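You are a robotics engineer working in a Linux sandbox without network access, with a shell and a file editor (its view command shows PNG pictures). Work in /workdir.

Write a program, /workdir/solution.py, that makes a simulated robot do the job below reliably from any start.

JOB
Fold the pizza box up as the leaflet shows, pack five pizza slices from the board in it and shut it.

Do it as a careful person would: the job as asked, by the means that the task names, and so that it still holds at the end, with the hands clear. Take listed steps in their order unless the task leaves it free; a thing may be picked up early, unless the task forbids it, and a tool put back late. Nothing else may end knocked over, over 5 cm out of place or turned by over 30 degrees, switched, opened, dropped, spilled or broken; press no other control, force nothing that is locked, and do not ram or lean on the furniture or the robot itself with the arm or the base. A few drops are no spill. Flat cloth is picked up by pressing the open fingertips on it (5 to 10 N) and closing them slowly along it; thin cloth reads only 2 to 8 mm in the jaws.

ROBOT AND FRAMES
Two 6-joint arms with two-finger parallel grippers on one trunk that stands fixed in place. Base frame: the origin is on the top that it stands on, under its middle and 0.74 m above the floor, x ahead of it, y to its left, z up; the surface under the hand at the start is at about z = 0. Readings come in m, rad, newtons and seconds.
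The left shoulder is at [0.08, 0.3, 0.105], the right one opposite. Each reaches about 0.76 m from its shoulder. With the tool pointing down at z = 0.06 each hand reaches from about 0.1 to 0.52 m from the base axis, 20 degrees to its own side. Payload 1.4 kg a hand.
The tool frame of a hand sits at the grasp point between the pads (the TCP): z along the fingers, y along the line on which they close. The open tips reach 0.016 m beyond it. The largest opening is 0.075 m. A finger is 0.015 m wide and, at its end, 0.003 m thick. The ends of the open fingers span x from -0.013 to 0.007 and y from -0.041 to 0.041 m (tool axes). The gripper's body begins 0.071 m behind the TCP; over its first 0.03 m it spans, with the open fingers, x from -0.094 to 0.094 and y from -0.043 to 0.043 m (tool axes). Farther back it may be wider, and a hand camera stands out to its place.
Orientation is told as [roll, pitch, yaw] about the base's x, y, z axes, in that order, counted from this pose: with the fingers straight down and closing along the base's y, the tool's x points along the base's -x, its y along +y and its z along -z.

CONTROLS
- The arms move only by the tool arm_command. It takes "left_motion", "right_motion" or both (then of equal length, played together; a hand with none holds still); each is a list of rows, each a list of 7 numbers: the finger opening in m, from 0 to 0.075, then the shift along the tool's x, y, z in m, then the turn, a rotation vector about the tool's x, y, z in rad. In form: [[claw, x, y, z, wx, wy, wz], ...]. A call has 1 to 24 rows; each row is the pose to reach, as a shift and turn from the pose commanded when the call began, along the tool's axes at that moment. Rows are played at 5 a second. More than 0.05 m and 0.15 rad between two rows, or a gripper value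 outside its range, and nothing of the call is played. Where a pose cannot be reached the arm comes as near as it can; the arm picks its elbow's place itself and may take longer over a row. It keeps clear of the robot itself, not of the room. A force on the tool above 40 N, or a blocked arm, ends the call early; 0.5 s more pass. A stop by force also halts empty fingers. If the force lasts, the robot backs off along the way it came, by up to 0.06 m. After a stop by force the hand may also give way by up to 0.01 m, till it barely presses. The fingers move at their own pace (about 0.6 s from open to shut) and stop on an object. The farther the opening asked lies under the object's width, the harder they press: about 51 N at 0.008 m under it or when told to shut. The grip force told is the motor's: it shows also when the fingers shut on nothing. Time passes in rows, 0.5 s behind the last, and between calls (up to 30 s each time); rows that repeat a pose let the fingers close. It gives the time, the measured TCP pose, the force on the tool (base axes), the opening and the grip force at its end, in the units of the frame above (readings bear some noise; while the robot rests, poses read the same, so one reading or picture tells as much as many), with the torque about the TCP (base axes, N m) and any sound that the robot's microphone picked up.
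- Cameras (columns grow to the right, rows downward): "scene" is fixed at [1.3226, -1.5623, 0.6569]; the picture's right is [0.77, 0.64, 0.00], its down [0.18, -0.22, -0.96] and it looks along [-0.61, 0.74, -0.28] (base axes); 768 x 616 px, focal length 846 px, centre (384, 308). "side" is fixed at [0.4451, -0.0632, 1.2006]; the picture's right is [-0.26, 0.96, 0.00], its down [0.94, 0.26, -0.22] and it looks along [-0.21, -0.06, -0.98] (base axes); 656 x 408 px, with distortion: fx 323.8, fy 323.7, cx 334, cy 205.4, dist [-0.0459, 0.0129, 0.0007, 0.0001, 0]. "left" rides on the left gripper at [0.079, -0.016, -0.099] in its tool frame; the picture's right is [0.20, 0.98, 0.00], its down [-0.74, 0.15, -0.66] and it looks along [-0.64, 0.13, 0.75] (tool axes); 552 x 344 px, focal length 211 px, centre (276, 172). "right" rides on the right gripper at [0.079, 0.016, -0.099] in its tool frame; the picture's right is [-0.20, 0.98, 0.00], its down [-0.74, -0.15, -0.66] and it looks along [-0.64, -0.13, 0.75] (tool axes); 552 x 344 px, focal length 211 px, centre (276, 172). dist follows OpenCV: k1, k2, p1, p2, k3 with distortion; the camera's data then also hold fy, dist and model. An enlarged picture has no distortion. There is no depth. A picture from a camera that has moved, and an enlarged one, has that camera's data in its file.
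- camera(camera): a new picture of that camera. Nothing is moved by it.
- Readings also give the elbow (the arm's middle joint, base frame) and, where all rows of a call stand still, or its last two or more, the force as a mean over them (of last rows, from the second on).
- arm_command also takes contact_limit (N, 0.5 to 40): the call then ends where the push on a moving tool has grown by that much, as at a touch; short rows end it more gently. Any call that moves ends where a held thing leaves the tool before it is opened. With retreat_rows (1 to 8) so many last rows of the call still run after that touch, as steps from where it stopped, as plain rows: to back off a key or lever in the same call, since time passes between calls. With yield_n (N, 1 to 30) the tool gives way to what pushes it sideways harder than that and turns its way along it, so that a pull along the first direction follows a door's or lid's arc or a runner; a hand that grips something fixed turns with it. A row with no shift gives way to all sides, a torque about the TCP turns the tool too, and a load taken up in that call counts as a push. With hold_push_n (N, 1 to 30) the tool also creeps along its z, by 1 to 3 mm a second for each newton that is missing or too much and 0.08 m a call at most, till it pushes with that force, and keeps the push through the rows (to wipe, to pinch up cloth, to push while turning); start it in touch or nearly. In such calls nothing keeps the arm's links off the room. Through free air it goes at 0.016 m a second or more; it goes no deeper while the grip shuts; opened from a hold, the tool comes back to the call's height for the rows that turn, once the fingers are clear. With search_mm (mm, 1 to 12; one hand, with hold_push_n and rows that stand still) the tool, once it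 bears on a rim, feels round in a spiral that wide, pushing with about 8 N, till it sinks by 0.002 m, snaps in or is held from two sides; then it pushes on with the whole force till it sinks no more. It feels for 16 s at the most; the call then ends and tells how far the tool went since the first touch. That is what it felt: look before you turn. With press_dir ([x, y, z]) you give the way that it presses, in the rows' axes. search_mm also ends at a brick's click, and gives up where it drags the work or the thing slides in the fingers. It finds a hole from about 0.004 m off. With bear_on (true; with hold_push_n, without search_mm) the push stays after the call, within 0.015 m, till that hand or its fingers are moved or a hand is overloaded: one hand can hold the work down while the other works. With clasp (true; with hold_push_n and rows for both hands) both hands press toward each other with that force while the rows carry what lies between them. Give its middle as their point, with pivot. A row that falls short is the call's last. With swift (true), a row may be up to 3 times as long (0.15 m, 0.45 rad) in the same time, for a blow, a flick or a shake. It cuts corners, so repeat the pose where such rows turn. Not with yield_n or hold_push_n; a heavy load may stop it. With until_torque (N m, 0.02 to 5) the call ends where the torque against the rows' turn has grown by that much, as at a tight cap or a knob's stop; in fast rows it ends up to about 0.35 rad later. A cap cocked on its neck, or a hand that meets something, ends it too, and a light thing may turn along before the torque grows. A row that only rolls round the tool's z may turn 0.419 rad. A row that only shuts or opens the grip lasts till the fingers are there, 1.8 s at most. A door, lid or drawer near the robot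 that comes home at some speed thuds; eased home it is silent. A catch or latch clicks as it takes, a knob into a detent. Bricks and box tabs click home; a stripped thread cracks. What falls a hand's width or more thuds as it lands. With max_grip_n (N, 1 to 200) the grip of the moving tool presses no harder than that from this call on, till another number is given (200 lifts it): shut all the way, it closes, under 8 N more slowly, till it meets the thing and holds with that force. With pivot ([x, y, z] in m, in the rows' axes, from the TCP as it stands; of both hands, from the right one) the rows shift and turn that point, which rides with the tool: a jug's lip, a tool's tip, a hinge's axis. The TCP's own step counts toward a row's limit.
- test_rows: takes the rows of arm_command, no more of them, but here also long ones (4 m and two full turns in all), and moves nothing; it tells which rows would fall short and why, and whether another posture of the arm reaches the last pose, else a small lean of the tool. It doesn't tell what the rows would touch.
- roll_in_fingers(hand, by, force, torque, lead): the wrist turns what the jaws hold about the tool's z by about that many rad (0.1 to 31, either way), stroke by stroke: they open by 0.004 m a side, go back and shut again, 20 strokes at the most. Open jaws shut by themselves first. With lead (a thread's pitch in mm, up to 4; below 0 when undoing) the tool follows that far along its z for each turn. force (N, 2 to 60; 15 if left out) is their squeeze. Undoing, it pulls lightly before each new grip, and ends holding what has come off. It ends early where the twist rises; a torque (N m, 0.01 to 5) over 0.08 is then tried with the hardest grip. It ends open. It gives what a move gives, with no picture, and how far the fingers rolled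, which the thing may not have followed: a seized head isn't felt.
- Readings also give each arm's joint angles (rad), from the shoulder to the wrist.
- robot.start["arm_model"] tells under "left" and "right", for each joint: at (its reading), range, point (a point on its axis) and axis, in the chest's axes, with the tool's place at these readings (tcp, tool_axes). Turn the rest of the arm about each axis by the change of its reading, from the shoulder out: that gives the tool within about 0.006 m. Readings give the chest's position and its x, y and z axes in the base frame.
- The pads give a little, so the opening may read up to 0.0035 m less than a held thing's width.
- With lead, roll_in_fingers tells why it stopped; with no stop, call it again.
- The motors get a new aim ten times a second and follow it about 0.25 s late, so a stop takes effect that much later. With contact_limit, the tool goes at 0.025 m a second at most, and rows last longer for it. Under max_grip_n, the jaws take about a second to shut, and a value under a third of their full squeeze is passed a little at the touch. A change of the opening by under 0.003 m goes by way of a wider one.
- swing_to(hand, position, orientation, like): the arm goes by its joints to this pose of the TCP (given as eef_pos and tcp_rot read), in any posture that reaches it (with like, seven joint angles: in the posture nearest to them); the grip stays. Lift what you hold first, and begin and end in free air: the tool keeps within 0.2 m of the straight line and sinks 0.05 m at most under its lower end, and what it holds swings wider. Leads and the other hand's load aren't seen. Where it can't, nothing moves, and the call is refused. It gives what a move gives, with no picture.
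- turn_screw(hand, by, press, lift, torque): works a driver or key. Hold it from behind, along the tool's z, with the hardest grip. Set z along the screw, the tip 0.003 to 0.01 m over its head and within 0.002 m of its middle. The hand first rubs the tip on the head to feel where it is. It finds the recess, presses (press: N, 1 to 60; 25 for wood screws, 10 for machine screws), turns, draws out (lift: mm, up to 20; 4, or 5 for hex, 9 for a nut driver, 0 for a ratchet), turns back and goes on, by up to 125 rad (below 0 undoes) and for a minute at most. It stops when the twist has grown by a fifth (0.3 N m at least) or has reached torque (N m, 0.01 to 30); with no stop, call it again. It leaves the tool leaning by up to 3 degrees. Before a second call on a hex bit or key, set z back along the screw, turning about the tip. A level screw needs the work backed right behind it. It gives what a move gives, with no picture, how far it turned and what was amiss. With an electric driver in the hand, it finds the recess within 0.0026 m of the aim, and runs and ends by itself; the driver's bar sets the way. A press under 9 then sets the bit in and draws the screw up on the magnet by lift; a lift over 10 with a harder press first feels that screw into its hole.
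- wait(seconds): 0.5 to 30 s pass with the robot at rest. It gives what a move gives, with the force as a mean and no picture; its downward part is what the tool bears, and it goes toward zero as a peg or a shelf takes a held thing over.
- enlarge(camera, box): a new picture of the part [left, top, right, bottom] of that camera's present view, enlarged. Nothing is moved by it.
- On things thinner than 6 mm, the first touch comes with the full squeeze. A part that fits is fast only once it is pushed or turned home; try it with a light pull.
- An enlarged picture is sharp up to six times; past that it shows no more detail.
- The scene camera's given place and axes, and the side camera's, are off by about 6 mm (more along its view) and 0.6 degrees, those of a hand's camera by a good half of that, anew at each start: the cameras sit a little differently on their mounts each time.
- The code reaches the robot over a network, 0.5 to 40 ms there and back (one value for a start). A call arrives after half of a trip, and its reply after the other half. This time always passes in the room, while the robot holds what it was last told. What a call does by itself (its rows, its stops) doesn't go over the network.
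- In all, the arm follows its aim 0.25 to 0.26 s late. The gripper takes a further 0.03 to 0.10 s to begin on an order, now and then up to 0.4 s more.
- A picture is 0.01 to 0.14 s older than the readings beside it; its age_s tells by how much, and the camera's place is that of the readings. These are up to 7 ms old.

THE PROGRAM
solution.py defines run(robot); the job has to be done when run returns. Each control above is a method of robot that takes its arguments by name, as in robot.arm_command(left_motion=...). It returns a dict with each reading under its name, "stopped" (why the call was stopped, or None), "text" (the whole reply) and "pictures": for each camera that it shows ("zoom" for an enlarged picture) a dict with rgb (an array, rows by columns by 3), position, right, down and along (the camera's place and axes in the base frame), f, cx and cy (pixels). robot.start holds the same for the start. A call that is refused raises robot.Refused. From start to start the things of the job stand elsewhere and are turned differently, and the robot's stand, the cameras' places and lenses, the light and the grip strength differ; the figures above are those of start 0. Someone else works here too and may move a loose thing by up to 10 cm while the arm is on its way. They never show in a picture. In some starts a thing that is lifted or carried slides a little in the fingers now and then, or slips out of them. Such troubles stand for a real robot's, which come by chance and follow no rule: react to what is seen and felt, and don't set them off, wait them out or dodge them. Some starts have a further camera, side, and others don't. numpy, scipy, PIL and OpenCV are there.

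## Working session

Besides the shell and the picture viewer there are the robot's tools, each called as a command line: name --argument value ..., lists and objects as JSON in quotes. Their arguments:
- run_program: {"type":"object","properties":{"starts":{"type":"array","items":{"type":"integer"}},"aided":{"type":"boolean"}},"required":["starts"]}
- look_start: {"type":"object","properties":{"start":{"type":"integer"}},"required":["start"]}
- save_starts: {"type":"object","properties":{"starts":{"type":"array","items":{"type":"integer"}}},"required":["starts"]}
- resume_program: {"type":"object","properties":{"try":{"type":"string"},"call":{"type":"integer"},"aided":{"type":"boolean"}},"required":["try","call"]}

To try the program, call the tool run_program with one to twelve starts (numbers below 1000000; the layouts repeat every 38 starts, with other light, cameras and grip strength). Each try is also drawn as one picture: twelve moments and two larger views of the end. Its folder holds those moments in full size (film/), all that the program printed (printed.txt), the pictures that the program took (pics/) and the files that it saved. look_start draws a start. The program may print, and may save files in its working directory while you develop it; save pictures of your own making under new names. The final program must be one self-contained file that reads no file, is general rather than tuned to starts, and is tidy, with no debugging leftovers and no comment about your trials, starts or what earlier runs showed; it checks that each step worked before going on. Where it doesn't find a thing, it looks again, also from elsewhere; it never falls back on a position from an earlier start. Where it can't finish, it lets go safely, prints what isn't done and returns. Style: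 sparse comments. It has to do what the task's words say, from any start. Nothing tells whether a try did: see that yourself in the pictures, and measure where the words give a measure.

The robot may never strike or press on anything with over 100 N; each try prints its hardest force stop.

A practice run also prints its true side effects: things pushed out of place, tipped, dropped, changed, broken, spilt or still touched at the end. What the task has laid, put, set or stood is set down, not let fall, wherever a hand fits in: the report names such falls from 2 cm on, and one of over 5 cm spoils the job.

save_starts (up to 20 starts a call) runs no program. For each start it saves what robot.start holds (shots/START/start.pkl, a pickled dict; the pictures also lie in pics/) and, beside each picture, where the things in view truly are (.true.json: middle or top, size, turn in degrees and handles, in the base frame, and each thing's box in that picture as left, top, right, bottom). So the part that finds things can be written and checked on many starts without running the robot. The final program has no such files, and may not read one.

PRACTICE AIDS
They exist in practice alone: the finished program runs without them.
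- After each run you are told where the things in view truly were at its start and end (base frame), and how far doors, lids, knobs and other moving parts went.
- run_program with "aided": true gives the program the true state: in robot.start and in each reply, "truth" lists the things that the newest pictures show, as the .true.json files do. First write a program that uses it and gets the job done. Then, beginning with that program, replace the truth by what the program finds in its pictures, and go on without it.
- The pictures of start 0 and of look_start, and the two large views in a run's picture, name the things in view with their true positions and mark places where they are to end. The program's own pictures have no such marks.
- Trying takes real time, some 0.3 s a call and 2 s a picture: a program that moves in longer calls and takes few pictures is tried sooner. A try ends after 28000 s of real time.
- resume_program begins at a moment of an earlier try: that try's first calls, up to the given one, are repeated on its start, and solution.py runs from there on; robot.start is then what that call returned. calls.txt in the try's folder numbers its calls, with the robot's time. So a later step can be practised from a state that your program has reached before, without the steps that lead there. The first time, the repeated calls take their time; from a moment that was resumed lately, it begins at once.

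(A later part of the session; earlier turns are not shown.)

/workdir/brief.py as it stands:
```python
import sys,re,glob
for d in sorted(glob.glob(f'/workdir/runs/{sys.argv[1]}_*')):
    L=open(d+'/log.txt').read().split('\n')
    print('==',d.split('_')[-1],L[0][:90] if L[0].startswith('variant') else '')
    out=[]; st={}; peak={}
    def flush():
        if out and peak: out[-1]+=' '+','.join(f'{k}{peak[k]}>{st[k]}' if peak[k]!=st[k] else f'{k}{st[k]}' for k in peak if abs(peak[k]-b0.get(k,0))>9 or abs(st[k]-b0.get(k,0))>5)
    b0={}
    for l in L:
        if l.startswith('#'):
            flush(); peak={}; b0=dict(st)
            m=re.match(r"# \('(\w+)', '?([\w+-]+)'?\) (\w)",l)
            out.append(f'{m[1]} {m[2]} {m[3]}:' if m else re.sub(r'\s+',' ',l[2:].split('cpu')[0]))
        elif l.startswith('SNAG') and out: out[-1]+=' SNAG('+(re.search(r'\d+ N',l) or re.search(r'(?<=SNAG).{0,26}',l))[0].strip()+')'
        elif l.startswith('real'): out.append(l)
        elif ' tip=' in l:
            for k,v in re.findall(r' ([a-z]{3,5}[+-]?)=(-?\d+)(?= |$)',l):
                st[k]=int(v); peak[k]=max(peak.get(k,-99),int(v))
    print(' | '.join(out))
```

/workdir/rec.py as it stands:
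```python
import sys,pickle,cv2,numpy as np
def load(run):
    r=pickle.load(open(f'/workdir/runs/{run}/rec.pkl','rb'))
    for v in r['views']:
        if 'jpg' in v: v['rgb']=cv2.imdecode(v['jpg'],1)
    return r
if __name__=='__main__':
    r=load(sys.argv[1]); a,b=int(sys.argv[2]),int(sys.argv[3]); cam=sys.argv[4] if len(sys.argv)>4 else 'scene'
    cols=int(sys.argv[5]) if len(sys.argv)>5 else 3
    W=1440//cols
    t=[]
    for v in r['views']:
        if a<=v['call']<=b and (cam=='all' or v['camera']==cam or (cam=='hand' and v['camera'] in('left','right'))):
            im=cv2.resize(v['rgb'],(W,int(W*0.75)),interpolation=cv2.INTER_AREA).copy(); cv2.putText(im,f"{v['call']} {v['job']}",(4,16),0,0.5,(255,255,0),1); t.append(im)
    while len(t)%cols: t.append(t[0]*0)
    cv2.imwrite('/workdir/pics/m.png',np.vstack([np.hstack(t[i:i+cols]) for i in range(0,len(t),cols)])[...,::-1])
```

```bash
cd /workdir; awk '/^# .\x27tuck/{p=1} /^# .\x27pry/{p=0} p' runs/043_start4/log.txt | cut -c1-170 | head -60; echo; awk '/^# .\x27tuck/{p=1} /^# .\x27pry/{p=0} p' runs/043_start5/log.txt | cut -c1-170 | head -32
```

```text
# ('tuck', 'heel-') right cost 0.4 call 135 t=195 cpu 1.0
  hold l tip=1,76,1 w=0 e=0,0,0 F=-1,0,14 g=37 
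   check 0.63 moved [ 0.8 -0.9] err [-0.8  0.3]
  r tip=-81,-134,32 w=32 e=-5,1,2 F=-3,-6,2 g=0 box=283,-256,2 32 t1 back=-3 heel-=10 side-=112
  r tip=-75,-131,30 w=9 e=-3,1,1 F=2,-4,3 g=0 box=283,-256,2 32 t0 back=-0 side-=101
  r tip=-120,-123,63 w=47 e=1,0,-1 F=1,0,-1 g=0 box=278,-257,2 30 t0 heel-=0 side-=80
   fit 0.55 err [-0.7  0.8] -1.3  tip= 
# ('tuck', 'ear-') right cost 0.6 call 147 t=217 cpu 0.5
   check 0.6 moved [2.8 1.3] err [2.1 2.2]
  r tip=81,-137,35 w=30 e=-1,-6,-0 F=5,-0,-1 g=0 box=267,-265,3 25 t1 ear-=14 front=-3 side-=107
  r tip=78,-135,34 w=15 e=-1,-5,-0 F=3,-0,-1 g=0 box=267,-265,2 25 t0 front=-1 side-=102
  r tip=109,-123,63 w=42 e=0,1,0 F=-1,0,-2 g=0 box=273,-257,2 29 t0 ear-=-1 heel+=-5 side-=80
   fit 0.7 err [1.8 2.4] -0.3  tip= 
# ('tuck', 'heel-') right cost 0.4 call 155 t=230 cpu 0.3
   check 0.61 moved [-1.9 -2. ] err [-0.2  0.4]
  r tip=-79,-133,31 w=25 e=-4,1,1 F=-2,-7,1 g=0 box=275,-256,2 30 t0 back=-2 heel-=9 side-=108
  r tip=-72,-129,28 w=8 e=-2,0,1 F=1,-2,1 g=0 heel-=0 side-=102
  r tip=-118,-124,62 w=42 e=0,-0,-1 F=-1,-0,-1 g=0 box=274,-256,2 30 t0 side-=81
   fit 0.54 err [-1.2  1.7] -1.4  tip= 
# ('tuck', 'ear-') right cost 0.6 call 163 t=243 cpu 0.5
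   check 0.79 moved [ 3.7 -0.1] err [2.5 1.5]
  r tip=82,-141,34 w=29 e=-2,-6,-1 F=7,-1,-1 g=0 box=261,-269,3 22 t1 ear-=17 front=-4 heel+=-2 side-=107
  r tip=79,-139,34 w=15 e=-2,-6,-0 F=5,-1,-1 g=0 box=261,-269,2 22 t1 front=-2 side-=102
  r tip=110,-127,63 w=42 e=0,-1,1 F=1,-1,-1 g=0 box=268,-259,2 27 t0 ear-=3 front=-0 side-=81
   fit 0.67 err [-0.6  4. ] -0.7  tip= 
# ('tuck', 'ear+') left cost 1.4 call 171 t=256 cpu 0.7
  hold r tip=-7,-68,2 w=0 e=0,0,-0 F=-2,1,12 g=38 
   check 0.58 moved [ 0.9 -0.9] err [0.3 3.1]
  l tip=112,124,41 w=28 e=3,-4,1 F=2,5,4 g=0 box=269,-260,2 27 t0 ear+=11 side+=105
  l tip=111,124,40 w=15 e=2,-4,1 F=4,-2,6 g=0 side+=99
  l tip=145,121,62 w=42 e=-1,-1,0 F=-0,1,-1 g=0 box=271,-260,2 26 t0 ear+=1 side+=81
   fit 0.56 err [3.9 3.1] -0.8  tip= 
# ('tuck', 'ear+') left cost 1.4 call 186 t=282 cpu 0.6
   check 0.59 moved [-3.2 -1.3] err [0.6 1.8]
  l tip=110,123,41 w=26 e=2,-4,0 F=5,-2,7 g=0 box=269,-263,2 26 t0 ear+=9 front=-2 side+=108
  l tip=110,123,40 w=16 e=3,-5,0 F=4,-1,7 g=0 side+=102
  l tip=143,120,61 w=44 e=-1,-1,0 F=0,-0,-1 g=0 box=272,-263,2 25 t0 ear+=1 front=0 side+=81
   fit 0.54 err [1.5 3.2] -0.7  tip= 
  hold r tip=-3,-125,28 w=2 e=0,1,-0 F=-2,-0,0 g=54 box=270,-259,2 25 t0 side-=89
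# drag right [ 315.3 -182.9  -75.7] cpu 20.1
   fit 0.74 err [-2.  -1.2] -0.5  tip= side-=80
# ('tuck', 'heel+') right cost 1.4 call 205 t=339 cpu 0.7
  hold l tip=-116,-60,1 w=0 e=0,0,0 F=-0,4,13 g=27 box=317,-185,2 -75 t0 
   check 0.41 moved [3.6 1.8] err [1.7 0.4]
  r tip=-94,125,30 w=28 e=1,-1,-1 F=3,1,2 g=0 box=300,-206,2 -82 t0 heel+=5 side+=103
  r tip=-95,127,31 w=8 e=0,-0,-0 F=1,0,0 g=0 heel+=3 side+=90
  r tip=-142,125,61 w=42 e=-0,-0,1 F=0,-0,-2 g=0 box=300,-205,2 -82 t0 heel+=0 side+=81
   fit 0.34 err [-1.  -1.4] -0.8  tip= 
# ('tuck', 'heel+') right cost 0.6 call 217 t=363 cpu 1.0
  hold l tip=-111,-1,1 w=0 e=0,0,0 F=-4,6,14 g=27 
   check 0.74 moved [2.3 3.4] err [1.4 1.9]
  r tip=-63,126,28 w=27 e=1,-1,0 F=-0,2,-1 g=0 box=280,-222,2 -89 t0 heel+=4 side+=100
  r tip=-62,126,29 w=8 e=1,-1,-0 F=-2,-1,-0 g=0 side+=89
  r tip=-110,123,63 w=44 e=-0,1,0 F=2,1,0 g=0 box=280,-221,2 -89 t0 heel+=2 side+=81
   fit 0.61 err [0.4 2.3] -1.0  tip= 

# ('tuck', 'ear+') left cost -0.0 call 124 t=184 cpu 3.4
  hold r tip=-47,-75,1 w=0 e=-0,-0,0 F=0,1,17 g=43 
   check 0.68 moved [0.9 0.7] err [-0.4  1.5]
  l tip=93,128,27 w=27 e=1,-9,0 F=8,2,4 g=0 box=230,126,3 -6 t1 ear+=24 front=-4 rim=2 side+=102
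  l tip=86,127,27 w=15 e=1,-8,0 F=5,3,1 g=0 box=229,126,2 -6 t0 front=-2 side+=98
  l tip=107,123,61 w=41 e=-1,-1,-0 F=-0,0,-2 g=0 box=234,120,2 -9 t0 ear+=9 front=-0 side+=80
   fit 0.62 err [-0.3 -0.9] -0.1  tip= 
# ('tuck', 'ear+') left cost -0.0 call 137 t=209 cpu 0.3
   check 0.64 moved [1.2 1.7] err [0.8 0.8]
  l tip=58,119,26 w=32 e=0,-1,-0 F=3,-1,0 g=0 box=233,120,2 -8 t0 ear+=129
  l tip=58,121,27 w=14 e=0,-1,-0 F=3,-1,-0 g=1 ear+=150 side+=90
  l tip=105,123,64 w=44 e=-1,-0,1 F=-0,0,-1 g=0 ear+=85 side+=78
   fit 0.54 err [0.9 0.6] -0.5  tip= 
# ('tuck', 'ear-') right cost -0.0 call 145 t=225 cpu 1.8
  hold l tip=-46,68,1 w=0 e=0,0,0 F=0,-1,14 g=44 box=234,120,2 -8 t0 
   check 0.64 moved [ 0.5 -2.2] err [ 0.5 -1.6]
  r tip=61,-123,27 w=26 e=-1,-2,0 F=3,1,1 g=0 box=203,137,2 -17 t0 ear-=42 side-=92
  r tip=56,-121,27 w=15 e=-1,-1,0 F=1,0,2 g=0 ear-=46 side-=88
  r tip=108,-115,61 w=44 e=1,-1,-1 F=-1,0,-0 g=0 ear-=26 side-=77
   fit 0.64 err [-0.2 -3.7] -0.0  tip= 
# ('tuck', 'ear-') right cost -0.0 call 160 t=254 cpu 1.4
  hold l tip=-50,69,1 w=0 e=0,0,0 F=-0,-2,16 g=44 box=208,132,2 -18 t0 
   check 0.61 moved [ 4.3 -3.3] err [-0.9 -1.9]
  r tip=54,-119,27 w=38 e=-0,-0,0 F=3,1,-0 g=1 ear-=133 side-=79
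  r tip=53,-122,27 w=15 e=-0,-0,0 F=1,2,0 g=0 ear-=158 side-=89
  r tip=104,-126,61 w=46 e=-0,-1,-0 F=1,0,-1 g=0 ear-=93 side-=75
   fit 0.66 err [ 0.1 -3.7] 0.4  tip= 
  hold l tip=-2,-126,29 w=2 e=1,1,-0 F=-0,1,1 g=58 box=207,130,2 -18 t0 side-=90
# drag left [229.1 110.8  52.4] cpu 20.6
   fit 0.62 err [-2.2  0.1] 0.5  tip= side-=77
# ('tuck', 'heel-') right cost 0.4 call 182 t=315 cpu 4.0
  hold l tip=155,0,1 w=0 e=0,0,-0 F=-2,-0,13 g=45 box=272,118,2 39 t0 side+=84
```

```bash
cd /workdir; ls old; sed -n '/^def tuck/,/^def wall_spot/p' old/ops_ctx9.py; cat src/kin.py | head -60
```

```text
jobs_ctx8.py
ops_034.py
ops_036.py
ops_037.py
ops_ctx8.py
ops_ctx9.py
plan_ctx8.py
rig_036.py
src3
x
def tuck(name, flip, pitch, side, now, top):
    """The inner finger sweeps an ear round. Then the jaws squeeze it against its side wall, so that it springs back to square."""
    end, out = np.sign(PANELS[name]['point'][0]), sign(name)
    R = turn(Y, rad(pitch)) @ axes(-Z, flip * out * Y)
    edge = FINGER_EDGE @ R.T
    lead = (-end * edge[edge[:, 2] < 0.019, 0]).max()
    arm, hinge = 0.03, 0.1265 + 0.042 * math.cos(rad(side))

    def at(ahead, pad, width, lift=0.0):
        return Step(tip_pose(vec(end * (0.0758 + ahead + lead), out * pad, 0.028 + lift), R, -flip * width / 2), width)

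    def sweep(e, lift=0.0):
        c, s = math.cos(rad(e)), math.sin(rad(e))
        return at(arm * c + 0.0015 * s, hinge - arm * s + np.interp(e, (70, 110), (0.008, -0.001)), np.interp(e, (0, 60), (0.02, 0.056)), lift)

    jaw = THICK + arm * math.tan(rad(180 - top))
    past, first = at(-arm, hinge - 0.022, 0.056), min(now, 75) - 25
    squeeze = [at(-arm, hinge - 0.022 + k * (0.15 - jaw - hinge), 0.056 + k * (jaw - 0.056)) for k in np.linspace(0, 1, 7)[1:]]
    return Way(Move(sweep(first, 0.036)),
               Move(sweep(first), *map(sweep, span(first, 125, 14)[1:]), past, pace=0.015, rest=1, max_grip_n=OPT.get('nip', 15)),
               Move(*squeeze, rest=7, leaves={name: top}),
               Move(*squeeze[-3::-2], past, *map(sweep, (120, 100, 80, 62)), sweep(62, 0.036), pace=0.018, leaves={name: sprung(top)}),
               cost=abs(pitch) / 50 + 25 * (lead - 0.007))


def wall_spot(front, curl, reach, s):


# The gripper as boxes in the tool's axes: fingers, rail, motor and camera.
GRIPPER = np.array([((-50, -45, -54), (7, 45, 16)), ((-94, -47, -75), (7, 47, -54)), ((-94, -33, -200), (-12, 33, -75)),
                    ((-12, -28, -122), (98, 28, -88))]) / 1000


class Chain:
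    """Closed-form kinematics of one arm, measured off the robot's own arm model."""

    def __init__(self, start, hand):
        m = start['arm_model'][hand]
        chest = vec(*start['chest position'])
        use = [0, 1, 3, 4, 5, 6]
        self.at = np.array(m['at'])[use]
        self.range = np.array(m['range'])[use]
        self.point = np.array(m['point'])[use] + chest
        self.axis = np.array([unit(vec(*a)) for a in np.array(m['axis'])[use]])
        u, _, vt = np.linalg.svd(np.array(m['tool_axes']).T)
        self.home = pose(chest + m['tcp'], u @ vt)
        self.twist = np.zeros((6, 4, 4))
        self.twist[:, :3, :3] = np.cross(np.eye(3), self.axis[:, None])
        self.twist[:, :3, 3] = np.cross(self.point, self.axis)
        self.base = self.point[0, :2]
        self.sign = np.sign([self.axis[0, 2], 1, 1, 1, 1, 1])
        out = np.cross(self.axis[1], Z)
        self.yaw0 = math.atan2(out[1], out[0]) - self.sign[0] * self.at[0]
        n = np.cross(self.axis[4], self.axis[5])
        s = np.linalg.solve(np.column_stack([self.axis[4], -self.axis[5], n]), self.point[5] - self.point[4])
        wrist = self.point[4] + s[0] * self.axis[4]
        self.wrist = apply(inv(self.home), wrist)
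        plane = [complex(p[2], (p[:2] - self.base) @ out[:2]) for p in (*self.point[1:4], wrist)]
        self.shoulder = plane[0]
        self.links = np.diff(plane)
        self.rest = turn(Z, -self.yaw0 - self.sign[0] * self.at[0])
        self.tilt_axis = self.rest @ self.axis[4]
        self.roll_axis = self.rest @ self.axis[5]

    def frames(self, q):
        """How each link has moved from the model's posture; for one posture or a stack of them."""
        d = (np.asarray(q) - self.at)[..., None, None]
        T = np.eye(4) + np.sin(d) * self.twist + (1 - np.cos(d)) * (self.twist @ self.twist)
        return list(itertools.accumulate(np.moveaxis(T, -3, 0), np.matmul))

    def forward(self, q):
        return self.frames(q)[-1] @ self.home

    def jacobian(self, q):
        F = self.frames(q)
        axis = np.array([T[:3, :3] @ a for T, a in zip(F, self.axis)])
        point = np.array([apply(T, p) for T, p in zip(F, self.point)])
        return np.hstack([np.cross(axis, (F[-1] @ self.home)[:3, 3] - point), axis]).T

    def joints(self, Ts, error=0.0):
        """Joint readings for a stack of tool poses, and how far each pose is from the arm's limits (rad)."""
        Ts = np.asarray(Ts)
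        R = Ts[:, :3, :3]
        w = Ts[:, :3, 3] + R @ self.wrist
        d = w[:, :2] - self.base
        yaw = np.arctan2(d[:, 1], d[:, 0])
```

```bash
cd /workdir; awk '/^# .\x27pry\x27, \x27inner/{p=1} p' runs/043_start5/log.txt | grep -v "check\|TEXT" | cut -c1-150 | head -62
```

```text
# ('pry', 'inner') left cost 0.0 call 251 t=464 cpu 0.1
  l tip=150,35,0 w=75 e=0,0,0 F=-2,-0,10 g=0 box=244,68,2 48 t0 
  l tip=151,37,-2 w=74 e=1,-0,-0 F=-4,-8,28 g=0 
  l tip=148,36,-3 w=68 e=1,-0,-0 F=3,2,27 g=16 box=247,71,2 48 t0 
  l tip=125,35,17 w=42 e=-3,2,1 F=2,2,9 g=0 box=237,64,2 47 t0 inner=2 rim=16
  l tip=162,29,63 w=75 e=1,-3,1 F=-3,0,0 g=0 box=237,63,2 47 t0 
   fit 0.58 err [-2.2 -1. ] -0.6  tip= 
# ('raise', 'front') left cost 0.3 call 262 t=480 cpu 0.8
  hold r tip=-47,2,1 w=0 e=-0,-0,-0 F=1,2,17 g=30 
  l tip=202,67,-1 w=0 e=0,0,0 F=2,0,8 g=44 
  l tip=125,72,71 w=0 e=-1,2,0 F=4,4,-1 g=44 box=236,62,2 47 t0 front=35 inner=11 rim=36
  l tip=191,67,79 w=0 e=-0,-1,1 F=-3,-0,-1 g=43 front=12 inner=3 rim=17
   fit 0.62 err [-0.8  0.1] -0.0  tip= 
# ('raise', 'front') left cost 0.3 call 276 t=502 cpu 0.2
  l tip=194,67,-1 w=0 e=0,0,0 F=0,1,8 g=43 
  l tip=131,73,43 w=0 e=-1,2,0 F=4,2,-1 g=43 front=32 inner=9 rim=32
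  l tip=94,78,36 w=0 e=0,2,0 F=6,8,5 g=43 box=224,46,2 50 t0 front=37 rim=40
  l tip=169,64,82 w=0 e=-0,-1,1 F=-0,-1,-0 g=44 front=17 inner=4 rim=19
   fit 0.63 err [-0.2 -0.4] 0.4  tip= 
# ('raise', 'front') left cost 0.0 call 286 t=515 cpu 0.4
  l tip=191,67,-1 w=0 e=0,0,0 F=3,-0,10 g=43 
  l tip=131,72,37 w=0 e=-2,2,1 F=4,3,-2 g=43 front=31 inner=7 rim=28
  l tip=94,79,37 w=0 e=0,3,-0 F=5,8,4 g=43 box=213,29,2 54 t0 front=40 rim=32
  l tip=169,65,81 w=0 e=-0,-0,1 F=1,-1,-1 g=43 front=19 inner=4 rim=19
   fit 0.58 err [-0.5 -0.5] 0.7  tip= 
# ('raise', 'front') left cost 0.0 call 296 t=528 cpu 0.7
  l tip=189,32,-1 w=0 e=0,0,0 F=-0,1,11 g=44 box=213,30,2 54 t0 
  l tip=130,38,33 w=0 e=-2,3,0 F=2,3,-0 g=43 front=31 inner=7 rim=28
  l tip=92,39,36 w=0 e=-1,2,-0 F=5,4,3 g=43 box=211,26,2 55 t0 front=66 inner=4 rim=19
  l tip=167,31,81 w=0 e=-1,-0,1 F=1,-1,-0 g=44 box=211,27,2 55 t0 front=32
   fit 0.6 err [-0.6 -0.8] 0.3  tip= 
# ('lock', 'front') left cost 0.4 call 306 t=542 cpu 3.4
  hold r tip=-31,-127,23 w=2 e=0,0,0 F=1,0,3 g=42 box=213,34,2 55 t0 side-=88
  l tip=214,71,33 w=56 e=-1,0,1 F=-0,-0,1 g=0 
  l tip=87,70,78 w=56 e=-3,2,0 F=-2,3,-0 g=0 box=210,32,2 57 t0 ear+=90 front=88 inner=8 rim=31
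  l tip=69,70,61 w=56 e=-1,1,0 F=2,2,8 g=0 ear+=98 ear-=103 front=91 inner=22 rim=52 side+=82
  l tip=67,70,48 w=56 e=-1,1,-0 F=2,2,10 g=0 ear-=100 inner=25 rim=70 side+=86
  l tip=56,71,26 w=40 e=-2,2,0 F=0,0,6 g=1 ear+=94 ear-=94 inner=52 rim=77 side+=88
   stopped: stopped in row 5 (left hand): the held thing left the tool; the commanded pose is now the measured one
  l tip=63,72,18 w=26 e=-1,2,1 F=0,0,2 g=3 box=210,31,2 57 t0 inner=72 rim=83
  l tip=66,75,17 w=9 e=-1,2,2 F=4,-0,21 g=58 box=208,29,2 58 t0 ear+=90 ear-=90 inner=112 rim=68
  l tip=71,76,13 w=8 e=-1,2,1 F=1,3,8 g=58 box=208,34,4 57 t2 
  l tip=71,75,12 w=8 e=-1,2,1 F=1,3,1 g=58 box=209,34,3 57 t1 inner=114 rim=65
  l tip=71,74,11 w=8 e=-1,2,1 F=-1,4,0 g=58 box=210,33,4 57 t1 
  l tip=71,74,11 w=8 e=-1,2,1 F=-1,4,0 g=58 
  l tip=73,64,67 w=34 e=-1,-0,0 F=-0,-1,-0 g=0 box=211,33,3 57 t1 ear+=85 front=56 inner=68 rim=44 side+=84
   fit 0.45 err [-0.5 -1. ] -0.1  tip= front=52 side+=82
# ('lock', 'front') left cost 0.4 call 339 t=595 cpu 2.5
  hold r tip=-32,-127,23 w=2 e=-0,1,-0 F=2,0,1 g=36 box=210,35,2 57 t0 
  l tip=166,72,61 w=56 e=0,0,0 F=0,-1,2 g=0 
  l tip=62,70,75 w=56 e=-5,3,0 F=-2,2,-1 g=0 
  l tip=62,64,59 w=56 e=-3,1,0 F=1,-0,2 g=0 
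  l tip=70,64,46 w=57 e=-1,-1,0 F=2,1,9 g=1 ear+=78 front=37 rim=47 side+=83
  l tip=65,69,25 w=40 e=0,-1,-0 F=2,3,6 g=2 box=208,31,2 59 t0 ear+=99 ear-=102 front=27 inner=96 rim=65 side+=80
  l tip=62,69,14 w=26 e=-2,1,0 F=1,-1,4 g=0 ear+=89 ear-=93 front=33 inner=107 rim=71
  l tip=65,69,12 w=2 e=-3,2,-0 F=3,-3,9 g=58 box=208,32,2 58 t0 ear+=96 ear-=98 rim=67
  l tip=73,69,10 w=2 e=-1,0,-0 F=-1,2,-0 g=58 box=207,35,2 57 t0 ear+=89 ear-=93 front=19 inner=65 rim=40
  l tip=73,68,10 w=2 e=-1,-0,-0 F=-0,3,-1 g=58 box=207,36,2 57 t0 side+=82
  l tip=72,68,10 w=2 e=-1,0,-1 F=-0,2,1 g=58 box=207,35,2 57 t0 inner=63
  l tip=72,68,10 w=2 e=-1,0,-1 F=-0,2,1 g=58 
  l tip=73,64,68 w=34 e=-2,-1,-0 F=0,1,0 g=0 ear+=85 inner=60 rim=36 side+=80
   fit 0.55 err [0.9 0.8] 0.0  tip= 
```

```bash
cd /workdir; awk '/^# .\x27raise\x27, \x27front/{p=1} /^# .\x27pry\x27, \x27flap/{p=0} p' runs/043_start1/log.txt | grep -v "check\|TEXT" | cut -c1-150 | head -62; python3 -c "import mujoco" 2>&1; python3 - <<'EOF'
import pickle
s=pickle.load(open('/workdir/shots/0/start.pkl','rb'))
print(s['arm_model']['left']['range'])
EOF
```

```text
# ('raise', 'front') left cost 0.0 call 245 t=436 cpu 3.6
  hold r tip=1,-0,1 w=0 e=0,-0,-0 F=3,1,16 g=38 
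  l tip=203,-1,-2 w=0 e=0,0,0 F=-2,8,20 g=42 
  l tip=121,-0,70 w=0 e=-2,-1,1 F=-3,3,-1 g=42 box=295,-210,2 -238 t0 ear+=53 front=34 inner=8 rim=49 side+=63
  l tip=188,2,75 w=0 e=-1,-0,-0 F=2,-2,0 g=42 front=13 inner=3 rim=27
   fit 0.76 err [0.4 0.4] 0.3  tip= 
# ('raise', 'front') left cost 0.0 call 257 t=456 cpu 0.4
  l tip=191,0,-1 w=0 e=0,0,0 F=-2,3,16 g=42 
  l tip=131,1,40 w=0 e=-2,-1,1 F=-4,4,-2 g=42 ear+=47 front=29 inner=5 rim=38
  l tip=104,1,32 w=0 e=1,1,-0 F=-9,13,4 g=42 box=305,-227,2 -238 t0 ear+=49 front=31 rim=43 side+=61
  l tip=165,1,84 w=0 e=-1,-0,-0 F=0,1,-2 g=42 front=14 inner=3 rim=27
   fit 0.77 err [-1.   0.9] 0.2  tip= 
# ('raise', 'front') left cost 0.0 call 266 t=469 cpu 0.8
  l tip=192,1,-1 w=0 e=0,0,0 F=-1,6,18 g=42 
  l tip=130,0,39 w=0 e=-2,-1,1 F=-4,7,-1 g=42 ear+=47 front=28 inner=5 rim=38
  l tip=107,-0,33 w=0 e=1,1,-0 F=-7,12,5 g=42 box=309,-235,2 -238 t0 ear+=58 front=42 rim=33 side+=59
  l tip=163,2,85 w=0 e=-1,-0,-1 F=0,0,-1 g=42 front=19 inner=3 rim=27
   fit 0.77 err [0.2 0.1] 0.3  tip= 
# ('raise', 'front') left cost 0.0 call 275 t=482 cpu 1.6
  l tip=185,-2,-1 w=0 e=0,0,0 F=-4,4,18 g=42 
  l tip=127,3,35 w=0 e=-4,-1,0 F=-4,6,1 g=43 ear+=48 front=31 rim=36
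  l tip=92,-1,39 w=0 e=-1,-1,1 F=-4,9,0 g=42 box=310,-236,2 -238 t0 ear+=78 ear-=84 front=70 rim=28 side+=58 side-=76
  l tip=163,2,84 w=0 e=-1,0,-1 F=2,-1,-2 g=42 ear+=52 ear-=78 front=34 side+=60
   fit 0.46 err [-0.2  3.7] 1.5  tip= 
  hold r tip=-0,-123,28 w=2 e=-1,1,-0 F=2,1,1 g=52 box=303,-236,2 -238 t0 ear-=82 front=30 side-=88
# drag right [291.  -89.3 103.6] cpu 7.4
   fit 0.79 err [1.4 2.6] 0.6  tip= ear-=78 side-=80
  hold r tip=-2,-123,27 w=2 e=-0,0,0 F=2,2,-0 g=52 box=287,-100,2 -256 t0 ear-=84 side-=89
# drag right [272.6 -93.4 104.6] cpu 8.0
   fit 0.82 err [-0.   2.1] 1.4  tip= ear-=78 side-=80
# ('lock', 'front') left cost 0.4 call 298 t=539 cpu 2.9
  hold r tip=-32,-125,23 w=2 e=-1,0,-0 F=-1,0,1 g=48 box=265,-102,2 -255 t0 ear-=79 side-=87
  l tip=216,70,32 w=55 e=1,0,0 F=-0,-0,1 g=0 ear+=47 front=28
  l tip=78,71,79 w=55 e=-4,-1,-1 F=-1,5,-1 g=0 box=268,-108,2 -253 t0 ear+=97 ear-=89 front=84 inner=6 rim=41
  l tip=60,71,59 w=55 e=-3,-0,-1 F=-1,2,9 g=0 ear+=116 front=91 inner=13 rim=64 side+=78
  l tip=59,72,44 w=56 e=-2,-0,-1 F=0,-2,6 g=0 ear+=94 rim=88 side+=89 side-=89
  l tip=53,71,24 w=40 e=-2,-0,-1 F=-1,2,8 g=1 box=268,-106,2 -254 t0 ear+=90 inner=32 rim=97
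   stopped: stopped in row 5 (left hand): the held thing left the tool; the commanded pose is now the measured one
  l tip=59,69,19 w=26 e=-2,-1,-0 F=-1,0,2 g=3 box=269,-106,2 -253 t0 inner=55
  l tip=64,70,18 w=9 e=-3,-1,1 F=-2,-1,16 g=55 box=270,-109,2 -253 t0 inner=110 rim=70
  l tip=70,66,15 w=9 e=-1,-2,0 F=-2,5,8 g=54 box=270,-105,3 -255 t1 inner=92 rim=89
  l tip=70,69,69 w=34 e=-1,-0,0 F=-1,-1,-1 g=0 box=269,-106,3 -255 t1 
   fit 0.66 err [1.1 1.2] 1.0  tip= 
[[-2.58309, 3.01942], [-1.53589, 2.05949], [0.0, 0.0], [0.03491, 3.05433], [-1.53589, 1.53589], [0.03491, 3.10669], [-2.05949, 2.05949]]
```

```bash
cd /workdir; for s in 4 2 14; do awk '/^# /{p=0} /^# .\x27press/{p=1} p' runs/043_start$s/log.txt | grep -v "check\|TEXT\|fit" | cut -c1-130 | head -20; echo; done
```

```text
# ('press', 'side+') right cost 1.4 call 94 t=135 cpu 0.4
  r tip=1,139,0 w=75 e=0,0,0 F=2,2,12 g=0 
  r tip=-1,105,7 w=10 e=-0,0,-1 F=2,3,12 g=0 box=293,-282,2 27 t0 side+=127
  r tip=6,151,60 w=75 e=1,-1,1 F=-0,0,-1 g=0 box=293,-279,2 27 t0 side+=68
# ('press', 'side+') right cost 0.6 call 104 t=151 cpu 0.4
  r tip=2,122,0 w=74 e=0,0,0 F=0,2,10 g=0 
  r tip=0,97,16 w=8 e=3,3,-2 F=-2,5,14 g=7 box=293,-281,2 27 t0 ear+=-17 heel+=-17 side+=144
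  r tip=6,132,60 w=75 e=1,-1,1 F=-0,-2,-1 g=0 ear+=-3 heel+=-3 side+=81
# ('press', 'side-') right cost 1.5 call 114 t=165 cpu 0.3
  r tip=-0,-140,-0 w=75 e=0,0,0 F=2,-1,9 g=0 
  r tip=0,-109,6 w=10 e=-0,0,0 F=2,-1,13 g=0 box=291,-279,2 28 t0 ear-=-3 heel-=-3 side-=136
  r tip=2,-152,59 w=75 e=-1,-1,-0 F=-0,0,-1 g=0 ear-=-1 heel-=-1 side-=74
# ('press', 'side-') right cost 0.6 call 125 t=181 cpu 0.3
  r tip=-1,-119,-0 w=75 e=0,0,0 F=2,-0,13 g=0 
  r tip=-0,-88,7 w=8 e=-1,-0,1 F=4,-2,13 g=6 box=278,-261,2 30 t0 ear-=-10 heel-=-10 side-=140
  r tip=3,-131,59 w=75 e=-1,-1,-0 F=0,0,-0 g=0 box=277,-260,2 30 t0 ear-=-1 heel-=-1 side-=80

# ('press', 'side+') right cost 0.8 call 68 t=115 cpu 0.2
  r tip=-38,129,2 w=75 e=0,0,0 F=-0,0,6 g=0 
  r tip=-37,103,9 w=14 e=2,0,-1 F=0,4,12 g=5 box=431,-306,2 13 t0 ear+=-4 heel+=-4 side+=138
  r tip=-33,137,59 w=75 e=1,-1,0 F=0,0,-1 g=0 ear+=-1 heel+=-1 side+=75
# ('press', 'side-') right cost 1.2 call 76 t=129 cpu 0.2
  r tip=-39,-139,1 w=74 e=0,0,0 F=3,-3,11 g=0 
   stopped: stopped in row 20 (right hand): the held thing left the tool; the commanded pose is now the measured one
  r tip=-38,-108,5 w=10 e=0,0,1 F=-2,-5,14 g=2 box=430,-303,2 13 t0 ear-=-5 heel-=-5 side-=137
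  r tip=-34,-148,56 w=75 e=0,-1,-0 F=0,-1,-1 g=0 ear-=-1 heel-=-1 side-=74
# ('press', 'side-') right cost 0.4 call 85 t=144 cpu 0.2
  r tip=-39,-118,-0 w=75 e=0,0,0 F=5,-4,14 g=0 
  r tip=-38,-96,12 w=11 e=-3,0,1 F=0,-4,14 g=6 box=429,-301,2 13 t0 ear-=-14 heel-=-14 side-=143
  r tip=-36,-130,56 w=75 e=0,-1,-0 F=1,1,-1 g=0 box=429,-300,2 13 t0 ear-=0 heel-=1 side-=82
# ('press', 'side+') right cost 0.4 call 105 t=183 cpu 0.2
  r tip=-38,123,3 w=75 e=0,0,0 F=2,0,5 g=0 box=447,-266,2 26 t0 
  r tip=-37,101,11 w=13 e=3,1,-1 F=-1,4,11 g=4 box=448,-267,2 26 t0 ear+=-5 heel+=-5 side+=138
  r tip=-34,131,61 w=75 e=2,-1,1 F=1,-0,-1 g=0 box=448,-269,2 26 t0 ear+=-1 heel+=-1 side+=80
  hold r tip=-3,129,30 w=2 e=1,0,-0 F=3,2,3 g=51 box=446,-266,2 26 t0 side+=91

# ('press', 'side-') left cost 1.3 call 80 t=122 cpu 0.3
  l tip=0,-136,-0 w=74 e=0,0,0 F=1,-0,10 g=0 
  l tip=-1,-108,6 w=11 e=0,0,0 F=2,-2,11 g=0 box=246,208,2 7 t0 side-=133
  l tip=5,-153,59 w=75 e=-1,-1,-0 F=0,-0,-0 g=0 box=245,209,2 7 t0 side-=73
# ('press', 'side-') left cost 0.4 call 90 t=137 cpu 0.4
  l tip=-1,-118,-0 w=75 e=0,0,0 F=2,-1,11 g=0 
  l tip=-0,-90,8 w=10 e=-1,1,1 F=1,-4,12 g=6 box=239,226,2 9 t0 ear-=-5 heel-=-5 side-=138
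  l tip=4,-134,60 w=75 e=-1,-1,-0 F=0,-0,-1 g=0 box=238,228,2 9 t0 ear-=-1 heel-=-1 side-=79
  hold l tip=-1,-126,27 w=2 e=0,0,0 F=-2,0,-1 g=60 box=238,229,2 10 t0 side-=90
# ('press', 'side+') left cost 1.6 call 105 t=176 cpu 0.3
  l tip=-39,144,2 w=75 e=0,0,0 F=0,1,5 g=0 box=300,110,2 58 t0 
  l tip=-39,126,19 w=36 e=3,3,1 F=-2,-2,20 g=20 box=316,101,2 59 t0 side+=62
  l tip=-44,144,61 w=75 e=-1,0,-0 F=1,0,-2 g=0 box=318,100,2 59 t0 side+=25
# ('press', 'side+') left cost 1.7 call 114 t=197 cpu 0.2
  l tip=-1,146,2 w=75 e=0,0,0 F=-1,0,10 g=0 
  l tip=-1,130,19 w=37 e=3,4,2 F=-3,-1,18 g=23 box=332,90,2 59 t0 side+=51
  l tip=-4,143,60 w=75 e=-1,-0,-0 F=-0,0,-1 g=0 side+=26
```

```bash
cd /workdir; for f in ops_034 ops_036 ops_037; do echo "#### $f"; sed -n '/^def raise_front/,/^def lock/p' old/$f.py | head -32; done; for r in 035 036 037 038; do python3 brief.py $r 2>/dev/null | grep -o "raise front [lr]: [^|]*" | tr '\n' '|' | cut -c1-900; echo; done
```

```text
#### ops_034
def raise_front(s, flip, front, curl, tilt):
    """The shut fingers scoop the inner wall's edge up, then slide down onto the front wall and push it upright."""
    R = axes(toward(270 - tilt), flip * toward(-tilt))

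    def step(tip, push=0, up=0):
        return Step(tip_pose(tip, R, -flip * 0.003), 0, -push * X + up * Z)

    def face(f):
        return vec(0.079, s, THICK / 2) + THICK / 2 * toward(f - 90) + 0.037 * toward(f)

    edge = wall_spot(front, curl, 0.047, s)
    start = vec(edge[0] + 0.014, s, 0.006 * math.sin(rad(tilt)))
    under = start - 0.017 * X + 0.001 * Z - edge
    scoop = OPT.get('scoop', 7)
    arc = [step(wall_spot(front + k * (35 - front), curl + k * max(0, 35 - curl), 0.047, s) + under, scoop, 4 * (1 - k))
           for k in np.linspace(0, 1, 9)]
    return Way(Move(step(start + 0.04 * toward(90 - tilt) + 0.02 * Z)),
               Move(step(start), feel=(0, flip * 0.003, TIP)),
               Move(step(start + 0.001 * Z), *arc, pace=0.01),
               Move(*[step(face(f), 9 + f / 25) for f in span(50, 91, 8)], pace=0.012, rest=10),
               Move(*[step(face(f), (f - 45) / 5) for f in span(91, 45, 12)[1:]], step(face(45) + 0.025 * X),
                    step(face(45) + 0.045 * X + 0.06 * Z), pace=0.02),
               cost=(30 - tilt) / 30, ground=[vec(0.07, s, 0), start])


def lock_front(s, flip, front, curl, tilt):
#### ops_036
#### ops_037
def raise_front(s, flip, front, curl, tilt):
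    """The shut fingers scoop the inner wall's edge up, then slide down onto the front wall and crease it."""
    R = axes(toward(270 - tilt), flip * toward(-tilt))

    def step(tip, push=0, up=0):
        return Step(tip_pose(tip, R, -flip * 0.003), 0, -push * X + up * Z)

    def face(f):
        return apply(frames_at({'front': f})['front'], (0.116, s, 0))

    edge, top = wall_spot(front, curl, 0.047, s), OPT.get('top', 74)
    start = vec(edge[0] + 0.014, s, 0.006 * math.sin(rad(tilt)))
    under = start - 0.017 * X + 0.001 * Z - edge
    arc = [step(wall_spot(front + k * (35 - front), curl + k * max(0, 35 - curl), 0.047, s) + under, 7, 4 * (1 - k))
           for k in np.linspace(0, 1, 9)]
    return Way(Move(step(start + 0.04 * toward(90 - tilt) + 0.02 * Z)),
               Move(step(start), feel=(0, flip * 0.003, TIP)),
               Move(step(start + 0.001 * Z), *arc, pace=0.01),
               Move(*[step(face(f), 7) for f in span(50, top, 8)], pace=0.012, rest=8),
               Move(*[step(face(f), (f - 35) / 6) for f in span(top, 35, 12)[1:]], step(face(35) + 0.035 * X),
                    step(face(35) + 0.055 * X + 0.065 * Z), pace=0.02),
               cost=(30 - tilt) / 30, ground=[vec(0.07, s, 0), start])


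def lock_front(s, flip, front, curl, tilt):


raise front l: front63>30,rim43>25,side-75>67,ear-77>65 |raise front l: ear-103>68,front95>49,side-69>67,ear+104 |raise front l: front20>4,rim74>45 |raise front l: front14>4,rim93>47 |raise front l: front58>28,rim42>24,ear-75>65,side-68 |raise front l: front77>39,side-77>67,ear-84>65,ear+85 |raise front l: front59>28,rim44>24,side-77>68,ear-75>65 |raise front l: ear-98>69,front92>47,side-73>68,ear+98 |

raise front l: front36>16,inner9>1,rim45>23 |raise front l: front77>35,rim34>23,ear-84>80,side-86 |raise front l: front42>19,rim42>26 |raise front l: front74>34,ear-82>69,side-78 |raise front l: front79>42,side-73>65 |raise front l: front56>28,rim43>24,ear-74,side-67 |raise front l: front74>15,side-88 |raise front l: side-88,front78>30,ear-84>81 |raise front l: front76>32,rim45>24,ear+84>74,ear-85>83,side-88 |raise front l: front80>42,ear+86>74,ear-86 |
```

```bash
cd /workdir; grep -n -B3 -A3 "heel+=-99\|heel+=-80\|heel+=-1[0-9][0-9]" runs/043_start11/log.txt runs/043_start5/log.txt | cut -c1-170 | cut -d- -f2- | head -40; grep -n -B4 -A1 "heel-=-63" runs/043_start17/log.txt | cut -c1-150; grep -B2 -A1 "out of reach" runs/043_start7/log.txt | cut -c1-300 | head -8
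```

```text
108-# ('tuck', 'heel+') left cost -0.0 call 188 t=297 cpu 0.5
109-  hold r tip=-181,-58,1 w=0 e=0,0,0 F=2,2,18 g=39 box=281,162,2 64 t0 
110-   check 0.74 moved [ 0.5 -3. ] err [ 0.4 -2.8]
61,124,26 w=32 e=-2,2,1 F=-4,-1,2 g=1 box=283,162,2 63 t0 heel+=-140 side+=92
112-  l tip=-60,130,26 w=18 e=-1,2,0 F=-0,-1,0 g=13 box=285,162,2 63 t0 
109,133,62 w=48 e=-1,-1,-1 F=0,0,-2 g=0 heel+=-130 side+=83
114-   fit 0.69 err [ 1.5 -2.7] -0.7  tip= 
0,-123,27 w=2 e=1,0,-0 F=-2,1,-1 g=50 box=284,164,2 62 t0 heel+=-99 side-=90
116-# drag left [299.7 178.5  72.3] cpu 8.6
117-   fit 0.68 err [0.1 0.1] 0.0  tip= side-=76
118-  hold l tip=-1,-124,26 w=2 e=0,0,0 F=-2,0,0 g=51 box=282,184,2 71 t0 side-=90
-
109-# ('tuck', 'heel+') left cost -0.0 call 202 t=348 cpu 0.5
110-  hold r tip=-44,-69,2 w=0 e=0,0,0 F=2,3,13 g=40 
111-   check 0.48 moved [-0.7 -0.9] err [-0.8 -4.9]
59,121,27 w=29 e=-1,2,1 F=-3,2,1 g=0 box=284,116,1 38 t0 heel+=-140 side+=92
113-  l tip=-56,130,27 w=10 e=-0,2,1 F=-1,-2,-0 g=25 box=286,115,2 38 t0 
106,116,64 w=46 e=-1,-0,-1 F=-0,1,-1 g=0 heel+=-101 side+=85
115-   fit 0.63 err [-1.7 -3.3] 0.0  tip= 
0 g=52 box=287,116,2 38 t0 heel+=-80 side+=91
117-# drag left [ 165.3   54.1 -142. ] cpu 11.6
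118-   fit 0.59 err [-0.   0.7] 0.6  tip= side+=85
119-# ('tuck', 'heel+') right cost 0.6 call 226 t=407 cpu 4.3
98-   fit 0.53 err [ 0.5 -1.4] 0.3  tip= 
99-  hold r tip=1,125,27 w=2 e=-0,0,1 F=2,2,1 g=56 box=277,-185,2 -41 t0 side+=89
100-# drag right [252.2 -98.9 -51.7] cpu 9.2
101-   fit 0.64 err [-2.3 -0.9] -0.3  tip= side+=82
102:  hold r tip=1,-127,28 w=2 e=0,-0,0 F=1,0,-0 g=56 box=256,-116,2 -49 t0 heel-=-63 side-=90
103-# drag right [ 270.5 -131.3  -68.3] cpu 10.8
   check 0.55 moved [0.1 2.5] err [1.8 1.3]
  r tip=148,35,1 w=75 e=0,0,0 F=-0,-2,12 g=0 
   TEXT right hand out of reach, approached as far as the arm can: row 3 (row 3: the arm would meet the robot's body; short by 0.005 m and 0.017 rad)
SNAG out of reach
   fit 0.65 err [ 0.1 -3.4] 0.7  tip= 
--
   check 0.61 moved [1.  4.4] err [1.1 1.1]
  r tip=149,35,0 w=75 e=0,0,0 F=2,1,15 g=0 
```

```bash
cd /workdir; grep -h -B3 "stopped: .*force\|stopped:.* N" runs/043_*/log.txt | grep -v "^--" | cut -c1-120 | sed 's/stopped: stopped in//' | grep -v "check\|fit" | head -64
```

```text
  r tip=-40,-146,-0 w=74 e=0,0,0 F=-1,0,8 g=0 
  r tip=-42,-148,-3 w=74 e=-2,0,-0 F=1,1,28 g=0 
    row 1 (right hand): the force on the tool passed its limit at 40 N (the readings are from after t
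  r tip=2,-145,-0 w=74 e=0,0,0 F=-2,-1,9 g=0 
  r tip=0,-148,-2 w=74 e=-2,0,-1 F=0,4,29 g=0 
    row 3 (right hand): the force on the tool passed its limit at 40 N (the readings are from after t
  r tip=-38,-145,0 w=73 e=0,0,0 F=1,1,16 g=0 
  r tip=-40,-147,-2 w=72 e=-2,0,-1 F=1,9,27 g=0 
  r tip=-38,-145,-2 w=63 e=-2,-0,-1 F=1,-3,26 g=13 box=298,-139,2 0 t0 
    row 12 (right hand): the force on the tool passed its limit at 40 N (the readings are from after 
  r tip=-211,-127,-0 w=75 e=0,0,0 F=1,2,8 g=0 
  r tip=-210,-125,-4 w=75 e=1,2,-0 F=1,1,28 g=0 
  r tip=-210,-118,-5 w=68 e=1,3,-1 F=5,2,27 g=14 
    row 12 (right hand): the force on the tool passed its limit at 43 N (the readings are from after 
  l tip=2,144,0 w=74 e=0,0,0 F=3,1,8 g=0 
  l tip=2,147,-2 w=75 e=2,0,1 F=3,-9,29 g=0 
    row 4 (left hand): the force on the tool passed its limit at 40 N (the readings are from after th
  r tip=188,-67,-0 w=0 e=0,0,0 F=-0,-0,10 g=37 
  r tip=129,-73,34 w=0 e=2,2,-0 F=2,-4,0 g=37 front=32 inner=10 rim=34
    row 5 (left hand): the force on the tool passed its limit at 40 N (the readings are from after th
  r tip=-2,-144,-0 w=75 e=0,0,0 F=2,-0,9 g=0 box=427,-240,2 -1 t0 
  r tip=-5,-147,-5 w=75 e=-1,1,-0 F=0,3,28 g=0 
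    row 2 (right hand): the force on the tool passed its limit at 40 N (the readings are from after t
  r tip=-1,-144,-0 w=75 e=0,0,0 F=1,1,8 g=0 
  r tip=-3,-145,-5 w=74 e=-1,1,0 F=2,1,31 g=0 
    row 2 (right hand): the force on the tool passed its limit at 40 N (the readings are from after t
# ('press', 'side+') right cost 1.3 call 101 t=147 cpu 0.2
  r tip=-40,139,1 w=75 e=0,0,0 F=3,2,8 g=0 
    row 8 (right hand): the force on the tool passed its limit at 40 N (the readings are from after t
cal left 0.8 [-3.7 -2.2] [ 0.4 -0.3 -0.2]
cal left 0.79 [-5.6 -1.4] [-2.7 -2.3 -0.5]
cal left 0.65 [-6.3 -0.9] [-3.4 -2.5 -1.9]
    row 12 (left hand): the force on the tool passed its limit at 40 N (the readings are from after t
  r tip=-3,144,-0 w=75 e=0,0,0 F=0,-0,14 g=0 box=339,-239,2 -12 t0 
  r tip=-5,145,-5 w=75 e=1,1,0 F=-1,-4,28 g=0 
  r tip=-4,140,-5 w=66 e=1,1,0 F=3,4,30 g=13 box=341,-237,2 -11 t0 
    row 8 (right hand): the force on the tool passed its limit at 40 N (the readings are from after t
  r tip=67,38,21 w=41 e=-2,1,1 F=-5,-2,2 g=2 
  r tip=72,37,16 w=27 e=-1,0,1 F=1,-2,6 g=1 front=73 inner=32 rim=23
  r tip=70,37,22 w=3 e=0,-2,3 F=-2,-2,26 g=55 box=423,-194,2 -150 t0 ear+=92 ear-=99 front=91 inner=10 rim=-3
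    row 5 (right hand): the force on the tool passed its limit at 41 N (the readings are from after t
  r tip=194,-32,-1 w=0 e=0,0,0 F=2,-1,8 g=40 
  r tip=130,-40,55 w=0 e=0,1,1 F=2,-7,-1 g=40 box=226,-156,11 -61 t7 back=7 front=2 inner=12 rim=59
    row 5 (left hand): the force on the tool passed its limit at 40 N (the readings are from after th
  l tip=-2,144,-0 w=75 e=0,0,0 F=-1,-1,7 g=0 box=224,55,2 -39 t0 
  l tip=-5,146,-3 w=75 e=2,0,0 F=0,-4,29 g=0 
    row 3 (left hand): the force on the tool passed its limit at 40 N (the readings are from after th
  l tip=-2,-144,-0 w=75 e=0,0,0 F=2,-2,12 g=0 
  l tip=-4,-144,-4 w=74 e=0,2,0 F=5,3,28 g=0 
    row 3 (left hand): the force on the tool passed its limit at 40 N (the readings are from after th
```

```bash
cd /workdir; cat > t_lk.py <<'EOF'
import sys,rec,numpy as np
r=rec.load(sys.argv[1]); a,b=int(sys.argv[2]),int(sys.argv[3])
for v in r['views']:
    if a<=v['call']<=b and v['camera']=='scene':
        f=v['truth']['folds']; F,R,I=(np.radians(f[k]) for k in('front','rim','inner'))
        x=79+49.1*np.cos(F)+6.7*np.cos(F+R)+50.1*np.cos(F+R+I); z=1.5+49.1*np.sin(F)+6.7*np.sin(F+R)+50.1*np.sin(F+R+I)
        print(v['call'],{k:f[k] for k in('front','rim','inner','ear+','ear-','side+','side-')},'tab %.1f %.1f'%(x,z),v['truth']['box']['centre'][2],v['truth']['box']['tilt'], 'inner' in v['truth']['seen'])
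EOF
python3 t_lk.py 043_start5 318 338; echo; python3 t_lk.py 043_start1 312 330; python3 rec.py 043_start5 319 338 scene 4
```

```text
318 {'front': 91.0, 'rim': 51.8, 'inner': 22.4, 'ear+': 98.1, 'ear-': 102.9, 'side+': 82.0, 'side-': 87.1} tab 24.4 67.4 0.002 0 True
320 {'front': 90.9, 'rim': 70.3, 'inner': 24.7, 'ear+': 98.8, 'ear-': 100.1, 'side+': 86.4, 'side-': 87.2} tab 22.1 47.6 0.002 0 True
322 {'front': 90.6, 'rim': 77.0, 'inner': 52.0, 'ear+': 93.6, 'ear-': 93.5, 'side+': 88.0, 'side-': 87.9} tab 33.3 20.1 0.002 0 True
324 {'front': 90.6, 'rim': 82.9, 'inner': 71.5, 'ear+': 92.3, 'ear-': 92.3, 'side+': 88.7, 'side-': 88.5} tab 50.7 5.9 0.002 0 True
326 {'front': 90.5, 'rim': 67.8, 'inner': 112.2, 'ear+': 89.9, 'ear-': 89.9, 'side+': 88.9, 'side-': 88.3} tab 72.8 3.0 0.002 0 True
329 {'front': 90.2, 'rim': 67.8, 'inner': 112.2, 'ear+': 89.7, 'ear-': 89.7, 'side+': 88.4, 'side-': 88.1} tab 72.8 3.0 0.004 2 True
331 {'front': 90.3, 'rim': 65.4, 'inner': 114.5, 'ear+': 89.8, 'ear-': 89.8, 'side+': 88.1, 'side-': 88.0} tab 72.8 3.3 0.003 1 True
333 {'front': 90.3, 'rim': 64.1, 'inner': 115.7, 'ear+': 89.8, 'ear-': 89.8, 'side+': 88.1, 'side-': 88.0} tab 72.8 3.4 0.004 1 True
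334 {'front': 90.3, 'rim': 64.1, 'inner': 115.7, 'ear+': 89.8, 'ear-': 89.8, 'side+': 88.1, 'side-': 88.0} tab 72.8 3.4 0.004 1 True
336 {'front': 55.9, 'rim': 43.5, 'inner': 68.5, 'ear+': 85.2, 'ear-': 89.5, 'side+': 83.6, 'side-': 87.3} tab 56.4 59.3 0.003 1 True
338 {'front': 52.7, 'rim': 43.5, 'inner': 67.9, 'ear+': 84.8, 'ear-': 89.5, 'side+': 82.1, 'side-': 87.4} tab 59.8 60.9 0.003 1 True

312 {'front': 90.5, 'rim': 87.5, 'inner': 13.2, 'ear+': 94.1, 'ear-': 90.0, 'side+': 89.0, 'side-': 89.0} tab 22.7 41.1 0.002 0 True
314 {'front': 90.5, 'rim': 96.8, 'inner': 32.0, 'ear+': 90.0, 'ear-': 90.0, 'side+': 90.0, 'side-': 89.8} tab 33.2 18.0 0.002 0 True
316 {'front': 90.5, 'rim': 97.0, 'inner': 55.4, 'ear+': 90.0, 'ear-': 90.0, 'side+': 90.0, 'side-': 89.9} tab 49.1 5.1 0.002 0 True
318 {'front': 90.4, 'rim': 69.6, 'inner': 110.5, 'ear+': 89.9, 'ear-': 89.9, 'side+': 88.7, 'side-': 89.3} tab 72.8 2.8 0.002 0 True
320 {'front': 89.8, 'rim': 88.9, 'inner': 91.8, 'ear+': 89.6, 'ear-': 89.6, 'side+': 89.1, 'side-': 89.1} tab 72.9 0.7 0.003 1 True
322 {'front': 89.4, 'rim': 87.7, 'inner': 91.5, 'ear+': 89.6, 'ear-': 89.6, 'side+': 89.1, 'side-': 89.1} tab 71.6 0.9 0.003 1 True
324 {'front': 89.4, 'rim': 87.7, 'inner': 91.5, 'ear+': 89.6, 'ear-': 89.6, 'side+': 89.1, 'side-': 89.1} tab 71.6 0.9 0.003 1 True
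```

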